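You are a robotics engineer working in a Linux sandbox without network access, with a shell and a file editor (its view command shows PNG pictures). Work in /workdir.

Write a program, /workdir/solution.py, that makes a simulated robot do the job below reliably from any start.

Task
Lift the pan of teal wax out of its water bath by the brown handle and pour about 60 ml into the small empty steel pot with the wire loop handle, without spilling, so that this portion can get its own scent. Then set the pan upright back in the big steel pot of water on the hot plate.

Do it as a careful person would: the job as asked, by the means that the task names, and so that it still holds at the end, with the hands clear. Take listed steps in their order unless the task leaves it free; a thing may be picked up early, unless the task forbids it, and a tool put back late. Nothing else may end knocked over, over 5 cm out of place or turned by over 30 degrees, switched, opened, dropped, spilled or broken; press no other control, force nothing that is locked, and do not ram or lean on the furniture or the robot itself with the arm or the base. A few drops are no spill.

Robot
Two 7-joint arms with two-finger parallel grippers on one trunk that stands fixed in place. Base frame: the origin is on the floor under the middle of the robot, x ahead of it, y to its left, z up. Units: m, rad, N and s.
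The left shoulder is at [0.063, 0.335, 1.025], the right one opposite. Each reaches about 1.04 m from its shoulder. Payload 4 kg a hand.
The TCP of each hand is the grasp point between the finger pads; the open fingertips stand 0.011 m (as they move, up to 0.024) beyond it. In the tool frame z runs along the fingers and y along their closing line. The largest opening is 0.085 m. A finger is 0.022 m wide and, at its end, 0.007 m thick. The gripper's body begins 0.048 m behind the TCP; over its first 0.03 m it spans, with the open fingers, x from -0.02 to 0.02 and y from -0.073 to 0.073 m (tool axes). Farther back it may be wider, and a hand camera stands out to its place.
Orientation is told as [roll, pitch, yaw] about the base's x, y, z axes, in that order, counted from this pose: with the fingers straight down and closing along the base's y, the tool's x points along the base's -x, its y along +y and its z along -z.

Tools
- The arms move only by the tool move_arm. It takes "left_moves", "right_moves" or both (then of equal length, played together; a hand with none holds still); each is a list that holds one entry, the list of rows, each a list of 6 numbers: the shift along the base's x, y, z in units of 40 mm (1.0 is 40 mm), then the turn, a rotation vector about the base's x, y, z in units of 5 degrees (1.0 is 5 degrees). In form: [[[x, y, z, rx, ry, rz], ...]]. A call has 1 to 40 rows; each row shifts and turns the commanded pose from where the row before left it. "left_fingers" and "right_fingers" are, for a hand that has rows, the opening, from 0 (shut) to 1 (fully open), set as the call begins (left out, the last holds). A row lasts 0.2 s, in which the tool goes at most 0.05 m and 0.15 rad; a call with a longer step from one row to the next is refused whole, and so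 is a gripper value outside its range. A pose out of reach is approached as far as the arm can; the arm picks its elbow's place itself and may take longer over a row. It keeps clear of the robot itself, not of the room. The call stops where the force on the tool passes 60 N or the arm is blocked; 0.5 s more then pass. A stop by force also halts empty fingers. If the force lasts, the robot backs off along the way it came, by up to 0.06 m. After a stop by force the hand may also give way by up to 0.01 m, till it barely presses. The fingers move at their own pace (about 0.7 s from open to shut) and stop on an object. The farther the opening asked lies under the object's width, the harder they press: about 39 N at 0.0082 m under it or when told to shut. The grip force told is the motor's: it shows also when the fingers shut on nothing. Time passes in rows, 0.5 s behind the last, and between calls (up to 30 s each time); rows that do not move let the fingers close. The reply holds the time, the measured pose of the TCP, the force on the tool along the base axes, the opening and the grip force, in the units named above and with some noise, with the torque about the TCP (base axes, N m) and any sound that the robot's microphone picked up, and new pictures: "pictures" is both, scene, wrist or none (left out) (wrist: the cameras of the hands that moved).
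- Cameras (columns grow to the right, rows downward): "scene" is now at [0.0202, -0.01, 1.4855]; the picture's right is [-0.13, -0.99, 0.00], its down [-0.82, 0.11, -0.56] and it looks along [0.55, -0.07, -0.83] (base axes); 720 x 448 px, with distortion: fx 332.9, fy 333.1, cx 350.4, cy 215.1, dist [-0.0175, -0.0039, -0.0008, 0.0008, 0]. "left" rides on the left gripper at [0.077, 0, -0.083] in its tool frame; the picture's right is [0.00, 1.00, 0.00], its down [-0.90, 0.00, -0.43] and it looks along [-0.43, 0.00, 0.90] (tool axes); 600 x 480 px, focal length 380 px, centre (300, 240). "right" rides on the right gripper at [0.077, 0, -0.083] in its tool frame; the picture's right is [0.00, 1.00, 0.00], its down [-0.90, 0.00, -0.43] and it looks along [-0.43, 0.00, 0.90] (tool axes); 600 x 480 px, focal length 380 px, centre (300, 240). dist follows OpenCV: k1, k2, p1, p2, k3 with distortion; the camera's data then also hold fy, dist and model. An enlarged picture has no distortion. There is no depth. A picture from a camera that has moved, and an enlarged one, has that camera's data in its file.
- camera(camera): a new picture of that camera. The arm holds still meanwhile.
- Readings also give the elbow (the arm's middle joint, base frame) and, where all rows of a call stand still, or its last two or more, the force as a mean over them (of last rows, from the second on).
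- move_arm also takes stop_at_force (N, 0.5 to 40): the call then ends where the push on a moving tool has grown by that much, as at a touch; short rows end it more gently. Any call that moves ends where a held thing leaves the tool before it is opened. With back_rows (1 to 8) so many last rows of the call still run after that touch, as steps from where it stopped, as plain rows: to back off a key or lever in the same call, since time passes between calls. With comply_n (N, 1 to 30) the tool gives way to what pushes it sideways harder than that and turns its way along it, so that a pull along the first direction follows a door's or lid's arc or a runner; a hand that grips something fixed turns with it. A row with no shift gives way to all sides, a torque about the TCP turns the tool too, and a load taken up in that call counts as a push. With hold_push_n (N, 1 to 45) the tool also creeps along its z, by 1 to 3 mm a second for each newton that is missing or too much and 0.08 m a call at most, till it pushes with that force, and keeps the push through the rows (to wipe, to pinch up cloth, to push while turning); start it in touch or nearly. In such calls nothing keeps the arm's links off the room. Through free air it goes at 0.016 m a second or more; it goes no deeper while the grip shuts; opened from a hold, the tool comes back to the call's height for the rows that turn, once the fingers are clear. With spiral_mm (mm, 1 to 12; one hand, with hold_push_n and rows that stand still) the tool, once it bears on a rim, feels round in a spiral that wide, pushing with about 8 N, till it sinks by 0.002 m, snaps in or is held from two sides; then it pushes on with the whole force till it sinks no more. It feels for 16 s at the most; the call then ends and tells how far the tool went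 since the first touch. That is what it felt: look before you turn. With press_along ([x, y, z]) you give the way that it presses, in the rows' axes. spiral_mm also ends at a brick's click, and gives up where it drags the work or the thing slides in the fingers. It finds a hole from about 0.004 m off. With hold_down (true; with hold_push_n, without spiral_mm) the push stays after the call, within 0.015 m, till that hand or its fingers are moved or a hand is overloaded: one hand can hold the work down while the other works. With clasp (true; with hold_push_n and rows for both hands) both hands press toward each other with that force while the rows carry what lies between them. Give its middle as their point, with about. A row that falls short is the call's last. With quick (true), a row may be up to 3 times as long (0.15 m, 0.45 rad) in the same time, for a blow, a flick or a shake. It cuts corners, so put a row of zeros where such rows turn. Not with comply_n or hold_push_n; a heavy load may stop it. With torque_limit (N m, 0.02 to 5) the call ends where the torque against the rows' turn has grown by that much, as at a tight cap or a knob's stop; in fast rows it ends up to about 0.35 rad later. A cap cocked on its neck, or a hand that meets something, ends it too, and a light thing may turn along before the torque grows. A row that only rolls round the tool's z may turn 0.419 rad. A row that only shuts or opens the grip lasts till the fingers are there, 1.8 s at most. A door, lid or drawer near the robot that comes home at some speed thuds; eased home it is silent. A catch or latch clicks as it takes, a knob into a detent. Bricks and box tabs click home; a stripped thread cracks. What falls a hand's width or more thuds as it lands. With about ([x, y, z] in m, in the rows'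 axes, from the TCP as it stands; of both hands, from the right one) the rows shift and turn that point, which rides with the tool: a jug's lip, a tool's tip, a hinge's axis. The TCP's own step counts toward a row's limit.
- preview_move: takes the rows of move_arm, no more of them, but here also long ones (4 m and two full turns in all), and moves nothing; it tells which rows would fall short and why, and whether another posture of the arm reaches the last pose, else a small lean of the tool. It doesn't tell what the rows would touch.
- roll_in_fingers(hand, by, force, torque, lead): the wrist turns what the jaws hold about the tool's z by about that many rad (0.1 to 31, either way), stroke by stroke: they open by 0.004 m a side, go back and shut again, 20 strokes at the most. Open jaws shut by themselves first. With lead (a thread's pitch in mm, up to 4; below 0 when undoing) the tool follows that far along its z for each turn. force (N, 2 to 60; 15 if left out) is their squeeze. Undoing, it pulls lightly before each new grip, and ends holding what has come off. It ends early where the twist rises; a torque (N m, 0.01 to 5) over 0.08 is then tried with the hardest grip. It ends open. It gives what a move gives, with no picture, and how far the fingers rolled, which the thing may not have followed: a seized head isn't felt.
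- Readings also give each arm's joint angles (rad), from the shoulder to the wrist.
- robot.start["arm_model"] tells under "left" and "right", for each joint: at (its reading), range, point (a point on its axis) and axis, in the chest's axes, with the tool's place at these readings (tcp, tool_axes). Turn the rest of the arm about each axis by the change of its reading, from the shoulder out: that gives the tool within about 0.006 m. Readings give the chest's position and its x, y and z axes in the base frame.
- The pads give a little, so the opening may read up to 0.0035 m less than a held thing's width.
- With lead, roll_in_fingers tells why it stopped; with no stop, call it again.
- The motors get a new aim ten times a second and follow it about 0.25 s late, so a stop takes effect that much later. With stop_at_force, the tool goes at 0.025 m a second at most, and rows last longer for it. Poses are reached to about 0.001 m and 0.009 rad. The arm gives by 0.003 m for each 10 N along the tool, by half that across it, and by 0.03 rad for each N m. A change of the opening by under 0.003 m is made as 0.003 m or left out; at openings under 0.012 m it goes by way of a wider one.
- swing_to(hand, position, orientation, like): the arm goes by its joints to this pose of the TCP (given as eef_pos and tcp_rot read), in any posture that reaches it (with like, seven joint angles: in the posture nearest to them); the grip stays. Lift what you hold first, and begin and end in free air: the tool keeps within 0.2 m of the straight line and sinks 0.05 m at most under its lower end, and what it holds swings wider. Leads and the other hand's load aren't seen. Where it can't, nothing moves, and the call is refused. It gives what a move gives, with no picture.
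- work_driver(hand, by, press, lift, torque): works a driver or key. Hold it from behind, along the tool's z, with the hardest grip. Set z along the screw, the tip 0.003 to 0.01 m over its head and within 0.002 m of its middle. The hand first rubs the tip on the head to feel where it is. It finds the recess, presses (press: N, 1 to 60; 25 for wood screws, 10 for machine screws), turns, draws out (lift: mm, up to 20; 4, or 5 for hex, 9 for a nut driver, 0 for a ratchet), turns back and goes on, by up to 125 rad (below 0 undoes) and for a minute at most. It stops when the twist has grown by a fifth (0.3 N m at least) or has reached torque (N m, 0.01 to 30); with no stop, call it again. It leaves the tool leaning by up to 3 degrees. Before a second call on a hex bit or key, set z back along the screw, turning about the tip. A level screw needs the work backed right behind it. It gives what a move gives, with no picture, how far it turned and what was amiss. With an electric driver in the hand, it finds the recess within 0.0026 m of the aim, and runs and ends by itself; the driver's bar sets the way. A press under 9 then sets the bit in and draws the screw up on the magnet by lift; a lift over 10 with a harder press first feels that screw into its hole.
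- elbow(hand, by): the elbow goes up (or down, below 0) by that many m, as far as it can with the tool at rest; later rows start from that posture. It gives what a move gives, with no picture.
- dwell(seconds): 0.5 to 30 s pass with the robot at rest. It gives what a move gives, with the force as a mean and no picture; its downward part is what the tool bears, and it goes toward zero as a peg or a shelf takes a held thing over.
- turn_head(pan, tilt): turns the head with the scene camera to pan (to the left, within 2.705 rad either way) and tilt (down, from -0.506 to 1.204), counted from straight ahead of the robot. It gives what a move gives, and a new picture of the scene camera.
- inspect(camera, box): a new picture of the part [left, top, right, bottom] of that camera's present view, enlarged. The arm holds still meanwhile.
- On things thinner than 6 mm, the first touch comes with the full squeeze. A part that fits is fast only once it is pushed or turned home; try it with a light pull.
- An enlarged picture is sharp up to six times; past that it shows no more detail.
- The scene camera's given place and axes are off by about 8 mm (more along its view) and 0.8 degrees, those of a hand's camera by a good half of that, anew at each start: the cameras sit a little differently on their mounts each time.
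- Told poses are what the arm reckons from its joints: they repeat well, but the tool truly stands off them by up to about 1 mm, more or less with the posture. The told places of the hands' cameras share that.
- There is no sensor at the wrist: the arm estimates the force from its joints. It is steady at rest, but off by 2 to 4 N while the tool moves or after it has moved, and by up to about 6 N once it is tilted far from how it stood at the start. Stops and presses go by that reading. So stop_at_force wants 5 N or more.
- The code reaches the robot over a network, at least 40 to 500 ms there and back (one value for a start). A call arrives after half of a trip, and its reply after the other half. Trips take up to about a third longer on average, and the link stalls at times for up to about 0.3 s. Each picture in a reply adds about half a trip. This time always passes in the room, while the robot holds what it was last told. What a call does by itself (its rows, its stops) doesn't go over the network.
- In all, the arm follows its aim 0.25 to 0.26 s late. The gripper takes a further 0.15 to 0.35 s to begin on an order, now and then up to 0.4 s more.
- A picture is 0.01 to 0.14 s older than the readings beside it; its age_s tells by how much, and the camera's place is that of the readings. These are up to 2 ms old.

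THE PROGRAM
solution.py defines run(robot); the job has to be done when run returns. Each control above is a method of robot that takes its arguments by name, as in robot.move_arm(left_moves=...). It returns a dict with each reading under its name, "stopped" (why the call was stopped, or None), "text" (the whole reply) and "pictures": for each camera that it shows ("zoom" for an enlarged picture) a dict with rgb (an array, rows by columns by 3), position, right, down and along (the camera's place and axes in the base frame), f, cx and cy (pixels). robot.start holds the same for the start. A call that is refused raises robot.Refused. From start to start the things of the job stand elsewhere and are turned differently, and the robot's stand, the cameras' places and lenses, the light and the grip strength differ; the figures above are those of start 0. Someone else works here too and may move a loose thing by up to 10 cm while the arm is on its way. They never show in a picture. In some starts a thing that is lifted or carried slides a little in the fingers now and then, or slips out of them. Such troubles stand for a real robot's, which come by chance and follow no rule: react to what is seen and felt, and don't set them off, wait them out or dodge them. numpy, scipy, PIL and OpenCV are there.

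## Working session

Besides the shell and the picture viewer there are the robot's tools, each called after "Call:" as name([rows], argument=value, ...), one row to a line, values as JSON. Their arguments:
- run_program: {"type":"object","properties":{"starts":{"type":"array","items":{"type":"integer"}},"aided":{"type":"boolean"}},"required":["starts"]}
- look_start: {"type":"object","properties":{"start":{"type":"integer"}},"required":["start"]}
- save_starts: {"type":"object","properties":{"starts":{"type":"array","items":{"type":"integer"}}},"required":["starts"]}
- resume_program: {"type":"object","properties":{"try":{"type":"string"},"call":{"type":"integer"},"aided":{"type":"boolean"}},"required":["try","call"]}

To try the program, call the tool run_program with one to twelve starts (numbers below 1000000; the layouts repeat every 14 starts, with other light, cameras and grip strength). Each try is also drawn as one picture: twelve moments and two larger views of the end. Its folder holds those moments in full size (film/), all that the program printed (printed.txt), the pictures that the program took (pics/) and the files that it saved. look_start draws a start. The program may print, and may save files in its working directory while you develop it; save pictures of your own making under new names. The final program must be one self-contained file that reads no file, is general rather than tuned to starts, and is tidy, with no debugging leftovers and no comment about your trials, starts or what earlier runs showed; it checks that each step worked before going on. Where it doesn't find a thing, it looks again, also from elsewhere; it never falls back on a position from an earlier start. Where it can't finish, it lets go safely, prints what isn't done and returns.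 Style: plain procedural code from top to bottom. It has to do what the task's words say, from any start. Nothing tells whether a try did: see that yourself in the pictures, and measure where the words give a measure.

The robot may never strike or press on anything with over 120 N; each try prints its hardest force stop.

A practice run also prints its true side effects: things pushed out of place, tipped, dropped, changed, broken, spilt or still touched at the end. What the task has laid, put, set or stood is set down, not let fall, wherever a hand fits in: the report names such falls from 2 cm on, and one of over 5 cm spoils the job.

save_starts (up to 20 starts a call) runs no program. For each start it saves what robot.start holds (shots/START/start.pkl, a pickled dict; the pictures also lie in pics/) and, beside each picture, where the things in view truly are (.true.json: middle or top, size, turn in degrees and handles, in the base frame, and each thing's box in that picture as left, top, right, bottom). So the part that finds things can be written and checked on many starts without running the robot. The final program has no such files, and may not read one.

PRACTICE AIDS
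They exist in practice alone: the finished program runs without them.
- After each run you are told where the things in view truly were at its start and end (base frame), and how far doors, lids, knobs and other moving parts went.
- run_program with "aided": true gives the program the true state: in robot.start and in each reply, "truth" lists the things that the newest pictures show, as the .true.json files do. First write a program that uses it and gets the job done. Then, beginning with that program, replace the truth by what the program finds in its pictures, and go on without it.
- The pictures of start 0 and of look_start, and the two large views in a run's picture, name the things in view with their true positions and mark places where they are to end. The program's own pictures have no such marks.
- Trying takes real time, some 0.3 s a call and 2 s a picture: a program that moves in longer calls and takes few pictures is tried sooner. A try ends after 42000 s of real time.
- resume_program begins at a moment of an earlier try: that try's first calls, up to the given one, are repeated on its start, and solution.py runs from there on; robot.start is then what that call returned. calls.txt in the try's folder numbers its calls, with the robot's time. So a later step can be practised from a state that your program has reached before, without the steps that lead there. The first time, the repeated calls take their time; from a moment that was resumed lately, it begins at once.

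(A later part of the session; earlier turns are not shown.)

Call:
run_program(starts=[15])

```text
start 15: the program crashed; ended at 34 s after 15 calls; force stops 0; side effects: wax pan is still touched; picture: runs/012_start15/film.png
truly, at the start (base frame, m): wax pan middle [0.345, 0.041, 0.998], turned 76.0 degrees; melting pot middle [0.919, 0.019, 0.909], turned -87.0 degrees; steel pot middle [0.331, -0.028, 0.987], turned -90.0 degrees; glitter tube cap middle [0.536, -0.081, 0.951], turned -90.0 degrees; glue stick middle [0.483, -0.084, 0.925], turned -17.0 degrees; glue stick middle [0.469, -0.079, 0.923], turned -42.0 degrees; flower glass middle [0.436, 0.28, 0.913], turned -87.0 degrees; glue stick middle [0.469, -0.065, 0.927], turned -23.0 degrees; glue stick middle [0.497, -0.079, 0.927], turned -69.0 degrees; flower glass middle [0.379, 0.279, 0.913], turned -52.0 degrees; glue stick middle [0.483, -0.07, 0.925], turned -9.0 degrees; glitter tube cap middle [0.54, -0.065, 0.951], turned -90.0 degrees; glue stick middle [0.511, -0.084, 0.926], turned -45.0 degrees; plastic stirrer middle [0.491, 0.029, 0.949], turned 13.0 degrees; glue stick middle [0.497, -0.065, 0.928], turned -83.0 degrees; glitter tube cap middle [0.534, -0.049, 0.951], turned -90.0 degrees
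truly, at the end (base frame, m): wax pan middle [0.347, 0.044, 1.012], turned 76.0 degrees; melting pot middle [0.919, 0.019, 0.909], turned -87.0 degrees; water bath top [0.332, -0.025, 0.953], turned -90.0 degrees; steel pot middle [0.332, -0.025, 0.987], turned -90.0 degrees; paper towel middle [0.349, 0.148, 0.881], its own corners [[0.246, 0.242, 0.88], [0.245, 0.057, 0.88], [0.452, 0.055, 0.881], [0.453, 0.24, 0.881]], 100% lying open; plastic stirrer middle [0.491, 0.029, 0.949], turned 13.0 degrees; set wax cup middle [0.463, 0.023, 0.916], turned -38.0 degrees; hot plate middle [0.331, -0.028, 0.915], turned -90.0 degrees; stirring spoon middle [0.36, 0.22, 0.887], turned 2.0 degrees; glue stick middle [0.469, -0.036, 0.924], turned -57.0 degrees; paper towel middle [0.491, 0.144, 0.88], its own corners [[0.39, 0.232, 0.88], [0.395, 0.051, 0.88], [0.593, 0.056, 0.88], [0.588, 0.237, 0.88]], 100% lying open; glue stick middle [0.483, -0.041, 0.927], turned -56.0 degrees; set wax cup middle [0.535, 0.091, 0.916], turned 94.0 degrees; glue stick middle [0.469, -0.051, 0.924], turned -3.0 degrees; flower glass middle [0.379, 0.279, 0.913], turned -52.0 degrees; flower glass middle [0.322, 0.278, 0.913], turned -88.0 degrees
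truly, parts that move: heat dial turns from 0 (shut) to 210 (open) degrees: 0 at the start, 0 to 0 on the way, 0 at the end
   ring [0.934  0.062  0.9317] 0.73 True
   standing [ 0.3346 -0.008   1.0287] [ 0.0028 -0.0019  1.    ] 0.99 depth 0.0368 2.6
   again [ 0.3361 -0.0074  1.0267] 75.7 75.7
   bath [ 0.3311 -0.0282  1.0206] 0.59
   shut 0.0132 25.8 [-2.7, -0.4, 1.6] [0.3231, 0.402, 1.3449]
   grip [ 0.0009 -0.0014 -0.0039] [ 3.1 -1.   0.8] 0.98 0.0132
Traceback (most recent call last):
  File "solution.py", line 586, in run
    reading = carry(robot, reading, grip, upright(pan, centre[2] + 0.02), step=0.01)
  File "solution.py", line 447, in carry
    return lead_pan(robot, reading, grip, [blend(start, goal, s) for s in easing(count)], **options)
  File "solution.py", line 437, in lead_pan
    raise Dropped("the pan left the fingers")
<run_path>.Dropped: the pan left the fingers
```

```bash
cd /workdir && cat solution.py && ls runs && cat runs/012_start15/calls.txt && cat runs/012_start15/printed.txt
```

```text
"""Pour about 60 ml of wax from the pan in the water bath into the small steel pot.

The left hand takes the handle with one pad above and one below, so that the pan cannot swing down
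between the pads. The right hand only carries the camera that measures. A pose is a pair (position, axes).
The pan's pose has its origin in the middle of the rim, x toward the handle and z out of the opening.
"""
import cv2
import numpy as np
from scipy import ndimage
from scipy.optimize import least_squares
from scipy.spatial.transform import Rotation

PORTION = 60.0              # ml
SHORT_BY = 5.0              # ml; a portion that lacks more than this is topped up

# Inner walls as (depth under the rim, radius), and other sizes of the vessels, in m.
PAN_WALL = np.array([(0, 0.0535), (0.030, 0.0518), (0.075, 0.0446), (0.078, 0.042)])
POT_WALL = np.array([(0, 0.0445), (0.018, 0.0430), (0.033, 0.0399), (0.045, 0.0355), (0.0495, 0.030)])
PAN_RIM, PAN_LIP = PAN_WALL[0, 1], 0.0565
POT_RIM, POT_FLANGE = POT_WALL[0, 1], 0.0500
BATH_RIM, BATH_FLANGE = 0.0790, 0.0855
HANDLE_SPAN, HANDLE_TOP = (0.072, 0.155), 0.008
POT_UNDER_PAN = 0.099       # the small pot's rim lies this far under the rim of the pan in its bath
BATH_UNDER_PAN = 0.008

GRIP_AT = 0.110             # from the pan's middle along the handle
GRIP_PITCH = np.radians(4)  # keeps the wrist above the things beside the bath
LIFT = 0.15
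EYE_HEIGHT = 0.35           # of the measuring camera over the rim of the pan in its bath
SEAT_OFFSET = 0.012         # the pan stands off the bath's middle so that the fingers clear its rim
OVER_LIP = 27.0             # ml that still stand above the lip when the pour is cut

UP = np.array([0.0, 0.0, 1.0])
FINGERS_DOWN = np.diag([-1.0, 1.0, -1.0])
LEFT_SHOULDER = np.array([0.063, 0.335, 1.025])
CAMERA_AT, CAMERA_LOOKS = np.array([0.077, 0.0, -0.083]), np.array([-0.43, 0.0, 0.90])
HEAD_VIEWS = [(0.1, 0.75), (-0.1, 1.0), (0.6, 0.8), (-0.6, 0.8)]


class Trouble(Exception):
    """A step did not work."""


class Dropped(Trouble):
    """The pan is no longer in the hand."""


# ---------------------------------------------------------------- geometry

def unit(v):
    return v / np.linalg.norm(v, axis=-1, keepdims=True)


def turn(vector):
    return Rotation.from_rotvec(vector).as_matrix()


def turn_between(a, b):
    return Rotation.from_matrix(b @ a.T).as_rotvec()


def level_direction(angle):
    return np.array([np.cos(angle), np.sin(angle), 0.0])


def bearing(v):
    return np.arctan2(v[1], v[0])


def chain(a, b):
    return a[0] + a[1] @ b[0], a[1] @ b[1]


def inverse(a):
    return -a[1].T @ a[0], a[1].T


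def blend(a, b, s):
    return a[0] + s * (b[0] - a[0]), turn(s * turn_between(a[1], b[1])) @ a[1]


def raised(a, height):
    return a[0] + height * UP, a[1]


def axes_from(normal, toward):
    x = unit(toward - normal * (toward @ normal))
    return np.column_stack([x, np.cross(normal, x), normal])


def slanted_tool(heading, slant):
    """Tool axes with the fingers pointing to this heading and down by slant, the camera on top."""
    z = level_direction(heading) * np.cos(slant) - UP * np.sin(slant)
    x = level_direction(heading) * np.sin(slant) + UP * np.cos(slant)
    return np.column_stack([x, np.cross(z, x), z])


def level_tool(heading, pitch):
    """Tool axes with the fingers pointing to this heading, one above the other, the camera on their left."""
    return slanted_tool(heading, pitch) @ turn(-np.pi / 2 * UP)


def circle(centre, radius, normal=UP, count=180):
    angle = np.linspace(0, 2 * np.pi, count, endpoint=False)[:, None]
    x, y, _ = axes_from(normal, np.array([1.0, 0.0, 0.0])).T
    return centre + radius * (np.cos(angle) * x + np.sin(angle) * y)


# ---------------------------------------------------------------- volumes

def volume_under(wall, depth, tilt=0.0):
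    """Millilitres under a level surface that meets the wall's low side at this depth."""
    step = 0.0001
    d = np.arange(step / 2, wall[-1, 0], step)
    radius = np.interp(d, *wall.T)
    edge = np.interp(depth, *wall.T) - (d - depth) / np.tan(max(tilt, 1e-6))
    t = np.clip(edge / radius, -1, 1)
    return 1e6 * step * np.sum(radius ** 2 * (np.arccos(t) - t * np.sqrt(1 - t ** 2)))


def tilt_that_keeps(millilitres):
    tilts = np.radians(np.arange(75, 5, -1.0))
    return np.interp(millilitres, [volume_under(PAN_WALL, 0, t) for t in tilts], tilts)


# ---------------------------------------------------------------- pictures

def pinhole(pic, mount=np.eye(3)):
    """The picture without distortion, its axes corrected by the turn of the camera on its mount."""
    rgb = np.asarray(pic["rgb"])
    if "dist" in pic:
        told = np.array([[pic["f"], 0, pic["cx"]], [0, pic["fy"], pic["cy"]], [0, 0, 1]])
        square = np.array([[pic["f"], 0, pic["cx"]], [0, pic["f"], pic["cy"]], [0, 0, 1]])
        rgb = cv2.undistort(rgb, told, np.asarray(pic["dist"], float), None, square)
    axes = Rotation.from_matrix(np.column_stack([pic["right"], pic["down"], pic["along"]])).as_matrix()
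    clear = np.pad(np.ones(np.array(rgb.shape[:2]) - 6, np.float32), 3)
    return {"rgb": rgb.astype(np.float32), "eye": np.asarray(pic["position"], float), "axes": axes @ mount,
            "f": pic["f"], "middle": np.array([pic["cx"], pic["cy"]]), "clear": clear}


def project(pic, points):
    local = (points - pic["eye"]) @ pic["axes"]
    return pic["middle"] + pic["f"] * local[..., :2] / np.maximum(local[..., 2:], 1e-3)


def rays(pic, pixels):
    flat = (pixels - pic["middle"]) / pic["f"]
    return np.concatenate([flat, np.ones_like(flat[..., :1])], -1) @ pic["axes"].T


def off_middle(pic, directions, centre, normal=UP):
    """How far from centre these lines of sight cross its plane."""
    reach = ((centre - pic["eye"]) @ normal) / (directions @ normal)
    return np.linalg.norm(pic["eye"] + directions * reach[..., None] - centre, axis=-1)


def sample(image, pixels):
    pixels = np.clip(pixels, -9, 9999).astype(np.float32)
    return cv2.remap(image, pixels[..., 0], pixels[..., 1], cv2.INTER_LINEAR, borderMode=cv2.BORDER_REPLICATE)


def in_picture(pic, pixels):
    return sample(pic["clear"], pixels) > 0.99


def past_pan(pic, pan):
    """The picture with all that the held pan and the fingers hide marked as unseen."""
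    bowl = np.r_[circle(np.zeros(3), PAN_LIP + 0.002), circle(-0.081 * UP, 0.048)]
    fingers = np.array([(x, y, z) for x, y in ((0.05, 0.012), (0.2, 0.03))
                        for y in (-y, y) for z in (-0.03, 0.04)])
    clear = pic["clear"].copy()
    for shape in (bowl, fingers):
        pixels = project(pic, pan[0] + shape @ pan[1].T)
        cv2.fillConvexPoly(clear, cv2.convexHull(pixels.round().astype(np.int32)), 0.0)
    return dict(pic, clear=clear)


def look(robot, camera, mount=np.eye(3)):
    return pinhole(robot.camera(camera=camera)["pictures"][camera], mount)


def look_closely(robot, camera, pic, points, mount=np.eye(3)):
    """An enlarged picture of the part of the present view pic that holds these points."""
    size = np.array(pic["rgb"].shape[1::-1])
    pixels = project(pic, points)
    low, high = pixels.min(0), pixels.max(0)
    half = size * np.clip(((high - low) / size).max(), 1 / 6, 1) / 2
    middle = np.clip((low + high) / 2, half, size - half)
    box = [int(round(v)) for v in np.r_[middle - half, middle + half]]
    return pinhole(robot.inspect(camera=camera, box=box)["pictures"]["zoom"], mount)


def balanced(rgb):
    """The colours with the cast of the camera taken out, judged by the nearly grey parts."""
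    rgb = cv2.GaussianBlur(rgb, (0, 0), 1.0)
    grey = rgb.mean(-1)
    plain = (np.ptp(rgb, axis=-1) < 0.22 * grey) & (grey > 60) & (grey < 235)
    if plain.sum() < 500:
        return rgb
    return rgb / np.median(rgb[plain] / grey[plain, None], axis=0)


def tealness(rgb):
    red, green, blue = np.moveaxis(balanced(rgb), -1, 0)
    return (np.minimum(green, blue) - red) / (np.maximum(green, blue) + 10)


def brownness(rgb):
    red, green, blue = np.moveaxis(balanced(rgb), -1, 0)
    excess = red - green
    hue = (green - blue) / np.maximum(excess, 1)
    return ((excess > 0.22 * red + 3) & (excess < 0.7 * red) & (hue > -0.2) & (hue < 0.5)).astype(np.float32)


def rim_points(pic, image, ring, search, sign):
    """The strongest outward edge of image within search pixels of each point of the ring."""
    pixels = project(pic, ring)
    along = np.roll(pixels, -1, 0) - np.roll(pixels, 1, 0)
    across = unit(along[:, ::-1] * [1, -1])
    across *= np.sign(np.sum(across * (pixels - pixels.mean(0)), 1))[:, None]
    offsets = np.arange(-search - 3, search + 3.01, 0.25)
    grid = pixels[:, None] + offsets[:, None] * across[:, None]
    slope = ndimage.gaussian_filter1d(sample(image, grid), 4, axis=1, order=1)[:, 12:-12]
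    best = (sign * slope if sign else np.abs(slope)).argmax(1)
    good = in_picture(pic, grid).all(1) & (best > 0) & (best < slope.shape[1] - 1)
    return grid[np.arange(len(ring)), best + 12][good]


def fit_teal_rim(pic, centre, normal, radius, search, may_tilt):
    """Fit the edge between a teal inside and its steel rim. Gives middle, normal and the share that fits."""
    teal = np.clip(tealness(pic["rgb"]), 0, 0.22)
    red = np.log(pic["rgb"][..., 0] + 60)
    per_metre = pic["f"] / np.linalg.norm(centre - pic["eye"])
    x, y, _ = axes_from(normal, np.array([1.0, 0.0, 0.0])).T
    first, state, share = normal, np.r_[centre, 0, 0], 0.0
    for image, width in ((-teal, search), (-teal, search / 3), (red, 0.0012), (red, 0.0008)):
        ring = circle(centre, radius, normal)
        directions = rays(pic, rim_points(pic, image, ring, max(2.0, width * per_metre), 1))
        if len(directions) < 30:
            return centre, normal, 0.0

        def misfit(s):
            tilted = unit(first + s[3] * x + s[4] * y)
            return np.r_[off_middle(pic, directions, s[:3], tilted) - radius, s[3:] * (1e-4 if may_tilt else 10)]

        fit = least_squares(misfit, state, loss="cauchy", f_scale=max(width / 8, 0.00015), x_scale=0.01)
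        state = fit.x
        centre, normal = state[:3], unit(first + state[3] * x + state[4] * y)
        share = np.sum(np.abs(fit.fun[:-2]) < max(0.0005, 1 / per_metre)) / len(ring)
    return centre, normal, share


def pan_candidates(pic):
    """Rough middles of dark teal blobs, the largest first, taken to be as wide as the pan."""
    teal = tealness(pic["rgb"])
    bright = pic["rgb"].max(-1)
    mask = ((teal > 0.16) & (bright < np.percentile(bright, 85))).astype(np.uint8)
    mask = cv2.morphologyEx(mask, cv2.MORPH_OPEN, np.ones((3, 3), np.uint8))
    outlines = cv2.findContours(mask, cv2.RETR_EXTERNAL, cv2.CHAIN_APPROX_NONE)[0]
    middles = []
    for outline in sorted(outlines, key=cv2.contourArea, reverse=True)[:3]:
        if cv2.contourArea(outline) < 300:
            break
        directions = rays(pic, outline[:, 0].astype(float))
        flat = (directions[:, :2] / np.maximum(-directions[:, 2:], 0.05)).astype(np.float32)
        middle, spread = cv2.minEnclosingCircle(flat * 1000)
        middles.append(pic["eye"] + np.r_[middle, -1000] * PAN_RIM / spread)
    return middles


def handle_direction(pic, centre):
    """The bearing of the brown handle from the pan's middle, or None."""
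    angles = np.radians(np.arange(0, 360, 0.5))
    reach = np.linspace(*HANDLE_SPAN, 30)
    spokes = np.stack([np.cos(angles), np.sin(angles), 0 * angles], -1)
    pixels = project(pic, centre + HANDLE_TOP * UP + reach[:, None, None] * spokes)
    cover = (sample(brownness(pic["rgb"]), pixels) * in_picture(pic, pixels)).mean(0)
    bar = ndimage.uniform_filter1d(cover, 11, mode="wrap")
    score = bar - np.maximum(np.roll(bar, 30), np.roll(bar, -30))
    best = score.argmax()
    if score[best] < 0.4:
        return None
    near = np.arange(-24, 25)
    return angles[best] + np.radians(0.5) * np.average(near, weights=cover[(best + near) % len(cover)])


def ring_scores(pic, near, within, radii, cell, least_seen):
    """For each place of a level grid round near: how well edges follow circles of these radii about it."""
    margin = max(radii) + 4 * cell
    offsets = np.arange(-within - margin, within + margin, cell)
    places = near + np.stack(np.meshgrid(offsets, offsets, [0.0], indexing="ij"), -1)[:, :, 0]
    pixels = project(pic, places)
    per_cell = cell * pic["f"] / np.linalg.norm(near - pic["eye"])
    grey = cv2.GaussianBlur(pic["rgb"].mean(-1), (0, 0), max(0.6, 0.4 * per_cell))
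    gx, gy = np.gradient(np.log(sample(grey, pixels) + 20))
    seen = in_picture(pic, pixels).astype(np.float32)
    weight = seen / (gx ** 2 + gy ** 2 + 0.02 ** 2)
    k = np.arange(-int(margin / cell), int(margin / cell) + 1) * cell
    kx, ky = np.meshgrid(k, k, indexing="ij")
    band = sum(np.exp(-0.5 * ((np.hypot(kx, ky) - radius) / (0.6 * cell)) ** 2) for radius in radii)
    band /= band.sum()
    twice = 2 * np.arctan2(ky, kx)
    score = (cv2.filter2D((gx ** 2 - gy ** 2) * weight, -1, band * np.cos(twice))
             + cv2.filter2D(2 * gx * gy * weight, -1, band * np.sin(twice)))
    score /= np.maximum(cv2.filter2D(seen, -1, band), least_seen)
    return places, score * (np.abs(places - near).max(-1) <= within)


def find_rings(pic, near, within, lifts, radii, cell, least_seen):
    """The best few steel rims with these radii at these heights over near, as (middle, score)."""
    grids = [ring_scores(pic, near + lift * UP, within, radii, cell, least_seen) for lift in lifts]
    places, scores = (np.concatenate([grid[k] for grid in grids]) for k in (0, 1))
    sights = unit(places - pic["eye"])
    rings = []
    for _ in range(4):
        at = np.unravel_index(scores.argmax(), scores.shape)
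        rings.append((places[at], scores[at]))
        apart = np.linalg.norm(sights - sights[at], axis=-1) * np.linalg.norm(places[at] - pic["eye"])
        scores = scores * (apart > 0.025)
    return rings


def darker_inside(pic, centre):
    """Whether a rim like the small pot's is dark within, as steel is and paper is not."""
    shades = []
    for radii in ((0.02, 0.03, 0.038), (0.06, 0.07, 0.08)):
        pixels = project(pic, np.array([circle(centre, radius) for radius in radii]))
        seen = in_picture(pic, pixels)
        if seen.sum() < 20:
            return False
        shades.append(sample(pic["rgb"].mean(-1), pixels)[seen])
    return np.median(shades[0]) < 0.6 * np.percentile(shades[1], 75)


def pot_in(pic, near, within, lifts, cell, least_seen):
    """The middle of the small pot's rim in this picture, or None."""
    for centre, score in find_rings(pic, near, within, lifts, (POT_RIM, POT_FLANGE), cell, least_seen):
        print("   ring", centre.round(4), round(float(score), 2), darker_inside(pic, centre))
        if score > 0.5 and darker_inside(pic, centre):
            return centre
    return None


def bath_in(pic, near, within, least_seen):
    """The middle of the big pot's rim in this picture, or None."""
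< truncated lines 347-364 >
....arange(between[0] - 0.002, between[1] + 0.002, 0.0001)
    spokes = circle(np.zeros(3), 1.0, normal, 240)
    under_rim = depths[:, None] + np.interp(depths, *wall.T)[:, None] * spokes[:, 2] / normal[2]
    points = centre - under_rim[..., None] * normal + np.interp(under_rim, *wall.T)[..., None] * spokes
    directions = points - pic["eye"]
    pixels = project(pic, points)
    seen = in_picture(pic, pixels) & (off_middle(pic, directions, centre, normal) < wall[0, 1] - 0.002)
    colours = np.log(sample(cv2.GaussianBlur(pic["rgb"], (0, 0), 0.8), pixels) + 8)
    colours = ndimage.uniform_filter1d(colours, 5, axis=1, mode="wrap")
    change = np.linalg.norm(ndimage.gaussian_filter1d(colours, 3, axis=0, order=1), axis=-1)
    if seen.sum() < 20 * len(depths):
        return None, 0.0
    usual = np.median(change[seen])
    strength = np.sum(np.minimum(change / usual, 6) * seen, 1) / (seen.sum(1) + 5)
    strength = ndimage.gaussian_filter1d(strength, 3)[20:-20]
    best = strength.argmax()
    return depths[20 + best], strength[best] / np.median(strength)


# ---------------------------------------------------------------- motion

def tool_pose(reading, hand="left"):
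    axes = Rotation.from_euler("xyz", reading[hand + "_tcp_rot"]).as_matrix() @ FINGERS_DOWN
    return np.array(reading[hand + "_eef_pos"], float), axes


def close_to(a, b):
    return np.linalg.norm(a[0] - b[0]) < 0.006 and np.linalg.norm(turn_between(a[1], b[1])) < 0.04


def row_count(a, b, step, spin):
    """Rows for an eased move from a to b whose longest row is about step m and spin rad."""
    most = max(np.linalg.norm(b[0] - a[0]) / step, np.linalg.norm(turn_between(a[1], b[1])) / spin)
    return max(3, int(np.ceil(most * np.pi / 2)))


def easing(count):
    return 0.5 - 0.5 * np.cos(np.pi * np.arange(1, count + 1) / count)


def play(robot, reading, hand, poses, **options):
    """Lead the tool through these poses, one a row."""
    poses = [tool_pose(reading, hand), *poses]
    rows = [np.r_[(b[0] - a[0]) / 0.04, turn_between(a[1], b[1]) / np.radians(5)].tolist()
            for a, b in zip(poses, poses[1:])]
    for first in range(0, len(rows), 40):
        reading = robot.move_arm(**{hand + "_moves": [rows[first:first + 40]]}, **options)
        if reading["stopped"]:
            break
    return reading


def move_hand(robot, reading, hand, goal, step=0.045, **options):
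    start = tool_pose(reading, hand)
    poses = [blend(start, goal, s) for s in easing(row_count(start, goal, step, 0.14))]
    reading = play(robot, reading, hand, poses, **options)
    if not close_to(tool_pose(reading, hand), goal):
        raise Trouble(f"the {hand} hand did not get to its place ({reading['stopped']})")
    return reading


def set_fingers(robot, opening):
    return robot.move_arm(left_moves=[[[0.0] * 6] * 6], left_fingers=opening)


def holds_handle(reading):
    return 0.005 < reading["left_width"] < 0.028 and reading["left_grip_force"] > 10


def lead_pan(robot, reading, grip, poses, **options):
    """Lead the held pan through these poses. grip is the pan's pose in the tool's frame."""
    tool_poses = [chain(pose, inverse(grip)) for pose in poses]
    reading = play(robot, reading, "left", tool_poses, **options)
    if not holds_handle(reading):
        raise Dropped("the pan left the fingers")
    if not close_to(tool_pose(reading), tool_poses[-1]) and "stop_at_force" not in options:
        raise Trouble(f"the pan did not get to its place ({reading['stopped']})")
    return reading


def carry(robot, reading, grip, goal, step=0.03, **options):
    start = chain(tool_pose(reading), grip)
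    count = max(row_count(start, goal, step, 0.07),
                row_count(tool_pose(reading), chain(goal, inverse(grip)), step, 0.07))
    return lead_pan(robot, reading, grip, [blend(start, goal, s) for s in easing(count)], **options)


def upright(pose, height):
    return np.r_[pose[0][:2], height], axes_from(UP, pose[1][:, 0])


def grasp_pose(pan):
    return chain(pan, (np.array([GRIP_AT, 0, 0.009]), level_tool(np.pi, GRIP_PITCH)))


def drawn_back(tool, distance):
    return chain(tool, (-distance * UP, np.eye(3)))


def pouring_pose(pot, tilt, lift=0.0):
    """The pan tilted with its lip over the pot's middle, its foot just above the level of the pot's rim.

    The fingers point to the right of the arm's reach, which keeps the wrist bent; the lip lies to their right.
    """
    heading = bearing(pot - LEFT_SHOULDER) - np.radians(30)
    flow = level_direction(heading - np.radians(30))
    tipped = turn(np.cross(UP, flow) * tilt)
    foot = 0.078 * np.cos(tilt) - 0.012 * np.sin(tilt)
    lip = pot + (foot + 0.008 + lift) * UP
    return lip - PAN_LIP * tipped @ flow, tipped @ turn(UP * (heading + np.pi))


def park_hands(robot):
    """Both hands high and aside, the elbows up, so that the head sees the work."""
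    for hand, place, axes, posture in (
            ("right", [0.42, -0.33, 1.28], slanted_tool(0.8, 0.7), [-0.4, -0.15, 0.2, 1.6, -0.8, 1.6, 1.4]),
            ("left", [0.45, 0.27, 1.24], level_tool(-0.96, 0.44), [-0.4, -0.05, 0.2, 1.9, -1.1, 1.5, 0.2])):
        angles = Rotation.from_matrix(axes @ FINGERS_DOWN).as_euler("xyz").tolist()
        reading = robot.swing_to(hand=hand, position=place, orientation=angles, like=posture)
        if not close_to(tool_pose(reading, hand), (place, axes)):
            raise Trouble(f"the {hand} hand did not get out of the way ({reading['stopped']})")
    return reading


def watch(robot, reading, point, height, mount, heading=55):
    """Aim the right camera at the point from this height, more steeply when the point is near."""
    slant = np.interp(point[0], [0.45, 0.75], np.radians([35, 22]))
    axes = slanted_tool(np.radians(heading), slant)
    along = axes @ CAMERA_LOOKS
    eye = point + along * (height - point[2]) / along[2]
    reading = move_hand(robot, reading, "right", (eye - axes @ CAMERA_AT, axes))
    return reading, look(robot, "right", mount)


# ---------------------------------------------------------------- the steps of the job

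def find_pan(robot):
    for pan, tilt in HEAD_VIEWS:
        found = pan_in(pinhole(robot.turn_head(pan=pan, tilt=tilt)["pictures"]["scene"]))
        if found is not None:
            return found
    raise Trouble("the pan of teal wax is not to be seen")


def find_pot(robot, pan):
    """A first, rough place of the small pot."""
    middle = np.array([0.75, 0.1, pan[0][2] - POT_UNDER_PAN])
    for head in HEAD_VIEWS[:3]:
        pic = pinhole(robot.turn_head(pan=head[0], tilt=head[1])["pictures"]["scene"])
        pot = pot_in(pic, middle, 0.45, [0.0], 0.002, 0.8)
        if pot is not None:
            return pot
    raise Trouble("the small steel pot is not to be seen")


def measure_standing_pan(robot, view, pan):
    """The pan's rim is level, which tells how the camera sits on its mount. Gives that and the fill."""
    pic = look_closely(robot, "right", view, circle(pan[0], PAN_LIP + 0.006))
    centre, normal, share = fit_teal_rim(pic, pan[0], UP, PAN_RIM, 0.008, True)
    if share < 0.6 or np.linalg.norm(centre - pan[0]) > 0.008 or normal[2] < np.cos(0.06):
        raise Trouble("the pan does not stand as it was seen")
    depth, clarity = wax_depth(pic, centre, normal, PAN_WALL, (0.027, 0.065))
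    print("   standing", centre.round(4), normal.round(4), round(share, 2), "depth", round(depth, 4), round(clarity, 1))
    if clarity < 1.5:
        raise Trouble("the level of the wax is not to be seen")
    mount = turn(pic["axes"].T @ np.cross(normal, UP))
    centre = pic["eye"] + turn(np.cross(normal, UP)) @ (centre - pic["eye"])
    return mount, centre, volume_under(PAN_WALL, depth)


def see_grip(robot, reading, view, grip, mount):
    """Look how the pan sits in the fingers now."""
    tool = tool_pose(reading)
    pan = chain(tool, grip)
    pic = look_closely(robot, "right", view, circle(pan[0], PAN_LIP + 0.03, pan[1][:, 2]), mount)
    for guess in [pan[0], *pan_candidates(pic)]:
        centre, normal, share = fit_teal_rim(pic, guess, pan[1][:, 2], PAN_RIM, 0.015, True)
        if share > 0.6 and np.linalg.norm(centre - pan[0]) < 0.08:
            seen = centre, axes_from(normal, tool[0] - centre)
            print("   grip", (centre - pan[0]).round(4), np.degrees(turn_between(pan[1], seen[1])).round(1), round(share, 2), reading["left_width"])
            return chain(inverse(tool), seen)
    raise Trouble("the pan is not to be seen in the hand")


def tip_pan(robot, reading, grip, pot, first, last):
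    """One brisk pour, since a slow one runs down the pan's outside: over to the last tilt, hold, and back."""
    rest = first - 0.1
    tilts = np.r_[first + (last - first) * easing(8), [last] * 7, last + (rest - last) * easing(5), [rest] * 10]
    reading = carry(robot, reading, grip, pouring_pose(pot, first))
    return lead_pan(robot, reading, grip, [pouring_pose(pot, tilt) for tilt in tilts])


def measure_portion(robot, view, pot, mount):
    close = look_closely(robot, "right", view, circle(pot, POT_FLANGE + 0.012), mount)
    centre, _, share = fit_teal_rim(close, pot, UP, POT_RIM, 0.006, False)
    depth, clarity = wax_depth(close, centre, UP, POT_WALL, (0.015, 0.046))
    print("   pot", centre.round(4), round(share, 2), depth and round(depth, 4), round(clarity, 1), depth and round(volume_under(POT_WALL, depth)))
    return depth and volume_under(POT_WALL, depth)


def run(robot):
    reading = park_hands(robot)
    pan = find_pan(robot)
    pot = find_pot(robot, pan)
    reading, view = watch(robot, reading, pan[0] + 0.07 * UP, pan[0][2] + EYE_HEIGHT, np.eye(3))
    rough, pan = pan, pan_in(view, [pan[0]])
    mount, centre, fill = measure_standing_pan(robot, view, pan)
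    pan = centre, pan[1]
    pot[2] = centre[2] - POT_UNDER_PAN
    eye_height, high = centre[2] + EYE_HEIGHT, centre[2] + LIFT
    behind = drawn_back(grasp_pose(pan), 0.075)
    reading = move_hand(robot, reading, "left", raised(behind, 0.08))
    reading = move_hand(robot, reading, "left", behind, step=0.03)
    view = look(robot, "right", mount)
    again = pan_in(view, [pan[0]])
    print("   again", again[0].round(4), round(np.degrees(bearing(pan[1][:, 0])), 1), round(np.degrees(bearing(again[1][:, 0])), 1))
    bath = bath_in(view, pan[0] - BATH_UNDER_PAN * UP, 0.035, 0.7)
    reading = move_hand(robot, reading, "left", grasp_pose(pan), step=0.02, stop_at_force=10)
    grip = chain(inverse(tool_pose(reading)), pan)
    reading = set_fingers(robot, 0.0)
    print("   shut", reading["left_width"], reading["left_grip_force"], reading["left_force"], reading["left_elbow"])
    robot.turn_head(pan=0.6, tilt=0.8)
    grip = see_grip(robot, reading, view, grip, mount)
    reading = carry(robot, reading, grip, upright(pan, centre[2] + 0.02), step=0.01)
    grip = see_grip(robot, reading, view, grip, mount)
    reading = carry(robot, reading, grip, upright(pan, high))
    grip = see_grip(robot, reading, view, grip, mount)
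    tilts = tilt_that_keeps(fill) - np.radians(4), tilt_that_keeps(fill - PORTION - OVER_LIP)
    print("fill", round(fill), np.degrees(tilts).round(1))
    reading, view = watch(robot, reading, pot + 0.08 * UP, eye_height, mount)
    pot = pot_in(view, pot, 0.16, [0.0], 0.002, 0.8)
    reading = carry(robot, reading, grip, upright(pouring_pose(pot, tilts[0]), high))
    grip = see_grip(robot, reading, view, grip, mount)
    close = look_closely(robot, "right", view, circle(pot, 0.09), mount)
    pot_in(close, pot, 0.02, np.arange(-0.012, 0.013, 0.002), 0.001, 0.8)
    pot = pot_in(close, pot, 0.02, [0.0], 0.001, 0.8)
    reading = carry(robot, reading, grip, pouring_pose(pot, tilts[0], lift=0.01))
    grip = see_grip(robot, reading, view, grip, mount)
    pot_in(past_pan(look(robot, "right", mount), chain(tool_pose(reading), grip)), pot, 0.02, [0.0], 0.001, 0.5)
    reading = tip_pan(robot, reading, grip, pot, *tilts)
    grip = see_grip(robot, reading, view, grip, mount)
    reading = carry(robot, reading, grip, upright(pouring_pose(pot, tilts[0]), high))
    measure_portion(robot, view, pot, mount)
    look_closely(robot, "right", view, circle(pot, 0.14), mount)
    reading, view = watch(robot, reading, pan[0] + 0.07 * UP, eye_height, mount)
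    bath = bath_in(view, bath, 0.12, 0.8)
    seat = np.r_[bath[:2], centre[2]] + SEAT_OFFSET * pan[1][:, 0], pan[1]
    reading = carry(robot, reading, grip, raised(seat, LIFT))
    reading = carry(robot, reading, grip, raised(seat, 0.1))
    grip = see_grip(robot, reading, view, grip, mount)
    bath_in(past_pan(look(robot, "right", mount), chain(tool_pose(reading), grip)), bath, 0.03, 0.4)
    nose_down = seat[0], seat[1] @ turn([0, -GRIP_PITCH, 0])
    reading = carry(robot, reading, grip, raised(nose_down, 0.015), stop_at_force=10)
    print("   ", reading["stopped"], reading["left_force"])
    reading = carry(robot, reading, grip, raised(nose_down, -0.004), stop_at_force=6)
    print("   ", reading["stopped"], reading["left_force"], (chain(tool_pose(reading), grip)[0] - seat[0]).round(4))
    reading = set_fingers(robot, 0.4)
    reading = set_fingers(robot, 1.0)
    reading = move_hand(robot, reading, "left", drawn_back(tool_pose(reading), 0.075), step=0.02)
    reading = move_hand(robot, reading, "left", raised(tool_pose(reading), 0.1))
    view = look(robot, "right", mount)
    _, _, left = measure_standing_pan(robot, look(robot, "right"), pan_in(view, [seat[0]]))
    print("left", round(left), "gone", round(fill - left))
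    park_hands(robot)
002_start0
003_start0
004_start0
005_start0
006_start0
007_start0
008_start14
008_start15
008_start16
008_start17
008_start18
008_start19
008_start20
009_start15
009_start19
010_start15
011_start15
012_start15
1 4.4 s swing_to
2 12.4 s swing_to
3 13.7 s turn_head
4 15.2 s turn_head
5 18.2 s move_arm
6 18.4 s camera
7 18.8 s inspect
8 21.9 s move_arm
9 23.7 s move_arm
10 23.9 s camera
11 27.9 s move_arm
12 30.8 s move_arm
13 32.3 s turn_head
14 32.6 s inspect
15 34.4 s move_arm
   ring [0.934  0.062  0.9317] 0.73 True
   standing [ 0.3346 -0.008   1.0287] [ 0.0028 -0.0019  1.    ] 0.99 depth 0.0368 2.6
   again [ 0.3361 -0.0074  1.0267] 75.7 75.7
   bath [ 0.3311 -0.0282  1.0206] 0.59
   shut 0.0132 25.8 [-2.7, -0.4, 1.6] [0.3231, 0.402, 1.3449]
   grip [ 0.0009 -0.0014 -0.0039] [ 3.1 -1.   0.8] 0.98 0.0132
Traceback (most recent call last):
  File "solution.py", line 586, in run
    reading = carry(robot, reading, grip, upright(pan, centre[2] + 0.02), step=0.01)
  File "solution.py", line 447, in carry
    return lead_pan(robot, reading, grip, [blend(start, goal, s) for s in easing(count)], **options)
  File "solution.py", line 437, in lead_pan
    raise Dropped("the pan left the fingers")
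<run_path>.Dropped: the pan left the fingers
```

```bash
cd /workdir; cat dev/t1.py; cat dev/sheet.py; ls runs/012_start15 runs/012_start15/pics
```

```text
import sys,json,glob,pickle,time; sys.path.insert(0,'/workdir')
from PIL import Image
from solution import *
np.set_printoptions(precision=4, suppress=True, linewidth=170)
def raw(path):
    path=path.replace('.png','')
    if not path.startswith('/'): path='/workdir/runs/'+path
    p=json.load(open(path+'.json')); p['rgb']=np.array(Image.open(path+'.png').convert('RGB')); return p
def P(path,mount=np.eye(3)): return pinhole(raw(path),mount)
def save(img,name='a'): Image.fromarray(np.clip(img,0,255).astype(np.uint8)).save(f'/workdir/pics/{name}.png')
def layout(i):
    T={}
    for f in glob.glob(f'/workdir/shots/{i%14}/pics/*.true.json'):
        for t in json.load(open(f))['things']: T[t['name']]=t
    w,m=T['wax pan'],T['melting pot']
    c=np.array(w['centre'])-.0535*level_direction(np.radians(w['yaw']));c[2]=1.033
    s=np.array(m['centre'])-.045*level_direction(np.radians(m['yaw']));s[2]=.934
    return c,s,np.array(T['steel pot']['centre'])*[1,1,0]+[0,0,1.025]
if __name__=='__main__':
    print([ (t,round(volume_under(PAN_WALL,0,np.radians(t)))) for t in (30,35,38,39,40,43,46,46.5,50,55)])
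    print([round(volume_under(PAN_WALL,d)) for d in (.039,.047)],[round(volume_under(POT_WALL,d)) for d in (.033,.035,0)])
    for n in ('003_start0/pics/004_zoom','003_start0/pics/007_zoom','003_start0/pics/010_zoom','005_start0/pics/004_left','005_start0/pics/002_left','007_start0/pics/038_zoom','007_start0/pics/040_zoom'):
        p=P(n); t=time.time(); c,nn,sh=fit_teal_rim(p,np.array([.382,-.061,1.033]),UP,PAN_RIM,.01,False); c2,n2,sh2=fit_teal_rim(p,c,UP,PAN_RIM,.003,True)
        d=wax_depth(p,c,UP,PAN_WALL,(.022,.058)); print(n,c,round(sh,2),n2,np.array(d),round(volume_under(PAN_WALL,d[0])),handle_direction(p,c),round(time.time()-t,2))
    for n in ('007_start0/pics/023_zoom','007_start0/pics/043_zoom','007_start0/pics/045_zoom','007_start0/pics/046_zoom'):
        p=P(n); c,nn,sh=fit_teal_rim(p,np.array([.805,.264,.934]),UP,POT_RIM,.008,False); d=wax_depth(p,c,UP,POT_WALL,(.02,.046)); print(n,c,round(sh,2),np.array(d),round(volume_under(POT_WALL,d[0])))
    for i in range(14):
        c,s,b=layout(i); p=P(f'/workdir/shots/{i}/pics/000_scene'); C=pan_candidates(p)
        c1,_,sh=fit_teal_rim(p,C[0],UP,PAN_RIM,.01,False); h=handle_direction(p,c1)
        print(i,len(C),C[0]-c,c1-c,round(sh,2),h and round(np.degrees(h),1))
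import sys
from PIL import Image, ImageDraw
def sheet(files, cols, out, size=None):
    ims=[Image.open(f).convert('RGB') for f in files]
    if size: ims=[i.resize((size,int(i.height*size/i.width)),Image.LANCZOS) for i in ims]
    w=max(i.width for i in ims); h=max(i.height for i in ims)
    W=Image.new('RGB',(w*cols,h*((len(ims)+cols-1)//cols)))
    for j,(im,f) in enumerate(zip(ims,files)):
        ImageDraw.Draw(im).text((3,3),'/'.join(f.split('/')[-3::2]),fill=(255,255,0))
        W.paste(im,((j%cols)*w,(j//cols)*h))
    W.save(out)
if __name__=='__main__':
    cols,size=int(sys.argv[1]),int(sys.argv[2])
    sheet(sys.argv[3:],cols,'/workdir/pics/a.png',size or None)
runs/012_start15:
calls.txt
film
film.png
pics
printed.txt
solution.py

runs/012_start15/pics:
000_left.json
000_left.png
000_right.json
000_right.png
000_scene.json
000_scene.png
004_scene.json
004_scene.png
005_scene.json
005_scene.png
007_right.json
007_right.png
008_zoom.json
008_zoom.png
012_right.json
012_right.png
016_scene.json
016_scene.png
017_zoom.json
017_zoom.png
```

```bash
cd /workdir && sed -n 322,372p solution.py; cp solution.py dev/lib3.py; cat dev/x2.py | head -80; python3 dev/sheet.py 2 700 runs/012_start15/pics/012_right.png runs/012_start15/pics/016_scene.png runs/012_start15/pics/017_zoom.png runs/012_start15/pics/008_zoom.png
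```

```text
def darker_inside(pic, centre):
    """Whether a rim like the small pot's is dark within, as steel is and paper is not."""
    shades = []
    for radii in ((0.02, 0.03, 0.038), (0.06, 0.07, 0.08)):
        pixels = project(pic, np.array([circle(centre, radius) for radius in radii]))
        seen = in_picture(pic, pixels)
        if seen.sum() < 20:
            return False
        shades.append(sample(pic["rgb"].mean(-1), pixels)[seen])
    return np.median(shades[0]) < 0.6 * np.percentile(shades[1], 75)


def pot_in(pic, near, within, lifts, cell, least_seen):
    """The middle of the small pot's rim in this picture, or None."""
    for centre, score in find_rings(pic, near, within, lifts, (POT_RIM, POT_FLANGE), cell, least_seen):
        print("   ring", centre.round(4), round(float(score), 2), darker_inside(pic, centre))
        if score > 0.5 and darker_inside(pic, centre):
            return centre
    return None


def bath_in(pic, near, within, least_seen):
    """The middle of the big pot's rim in this picture, or None."""
    centre, score = find_rings(pic, near, within, [0.0], (BATH_RIM, BATH_FLANGE), 0.001, least_seen)[0]
    print("   bath", centre.round(4), round(float(score), 2))
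    return centre if score > 0.3 else None


def pan_in(pic, guesses=()):
    """The pose of the standing pan in this picture, or None."""
    for guess in [*guesses, *pan_candidates(pic)]:
        centre, _, share = fit_teal_rim(pic, guess, UP, PAN_RIM, 0.01, False)
        handle = handle_direction(pic, centre) if share > 0.6 else None
        if handle is not None:
            return centre, turn(UP * handle)
    return None


def wax_depth(pic, centre, normal, wall, between):
    """How far under the rim the level wax surface meets the wall, and how clearly that line stands out."""
    depths = np.arange(between[0] - 0.002, between[1] + 0.002, 0.0001)
    spokes = circle(np.zeros(3), 1.0, normal, 240)
    under_rim = depths[:, None] + np.interp(depths, *wall.T)[:, None] * spokes[:, 2] / normal[2]
    points = centre - under_rim[..., None] * normal + np.interp(under_rim, *wall.T)[..., None] * spokes
    directions = points - pic["eye"]
    pixels = project(pic, points)
    seen = in_picture(pic, pixels) & (off_middle(pic, directions, centre, normal) < wall[0, 1] - 0.002)
    colours = np.log(sample(cv2.GaussianBlur(pic["rgb"], (0, 0), 0.8), pixels) + 8)
    colours = ndimage.uniform_filter1d(colours, 5, axis=1, mode="wrap")
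    change = np.linalg.norm(ndimage.gaussian_filter1d(colours, 3, axis=0, order=1), axis=-1)

CAM_AT = np.array([0.077, 0, -0.083])
CAM_AXES = np.array([[0, 1, 0], [-0.9026, 0, -0.4305], [-0.4305, 0, 0.9026]]).T
def view_pose(eye, target, top):
    a = unit(np.asarray(target) - eye)
    d = -unit(np.asarray(top) - a * (a @ top))
    R = Rotation.from_matrix(np.column_stack([np.cross(d, a), d, a]) @ CAM_AXES.T).as_matrix()
    return np.asarray(eye) - R @ CAM_AT, R

def gp(pan, at, slant, dz):
    return chain(pan, (np.array([at, 0, dz]), slanted_tool(np.pi, np.radians(slant))))

def true_pan(reading):
    T = reading["truth"]; T = T if isinstance(T, list) else T["things"]
    return [t for t in T if t["name"] == "wax pan"][0]

def run(robot):
    reading = park_hands(robot, robot.start)
    reading = robot.turn_head(pan=0.0, tilt=0.9)
    reading = set_fingers(robot, 0.5)
    v = view_pose(np.array([0.61, 0.01, 1.13]), np.array([0.36, 0.11, 1.05]), np.array([1.0, 0, 0]))
    a = tool_pose(reading, "right")
    reading = robot.move_arm(right_moves=[rows_through(a, eased(a, v, row_count(a, v, .045, .14)))], pictures="wrist")
    rp = pinhole(reading["pictures"]["right"])
    for at, slant, dz, after in TRIALS:
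        w = true_pan(robot.camera(camera="scene"))
        c = np.array(w["centre"]) - 0.0535 * level_direction(np.radians(w["yaw"])); c[2] = 1.033
        pan = c, turn(UP * np.radians(w["yaw"]))
        g = gp(pan, at, slant, dz)
        reading = move_hand(robot, reading, raised(g, 0.06))
        reading = move_hand(robot, reading, g, step=0.02, stop_at_force=10)
        reading = set_fingers(robot, 0)
        print((at, slant, dz, after), "w", reading["left_width"], reading["left_grip_force"])
        box = circle(g[0] + 0.03 * pan[1][:, 0] + 0.01 * UP, 0.07)
        look_closely(robot, "right", rp, box)
        g2 = gp(pan, at, after, dz)
        for h in (0.02, 0.05):
            reading = move_hand(robot, reading, raised(g2, h), step=0.008)
            reading = robot.dwell(seconds=2)
            w2 = true_pan(robot.camera(camera="left"))
            print("    ", h, "foot", w2.get("foot_top_z"), "tilt", w2.get("tilt"), "centre", w2["centre"], "w", reading["left_width"], reading["left_grip_force"])
        look_closely(robot, "right", rp, box + 0.05 * UP)
        reading = move_hand(robot, reading, raised(g2, 0.002), step=0.01)
        reading = set_fingers(robot, 0.5)
        reading = move_hand(robot, reading, raised(g, 0.06))
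```

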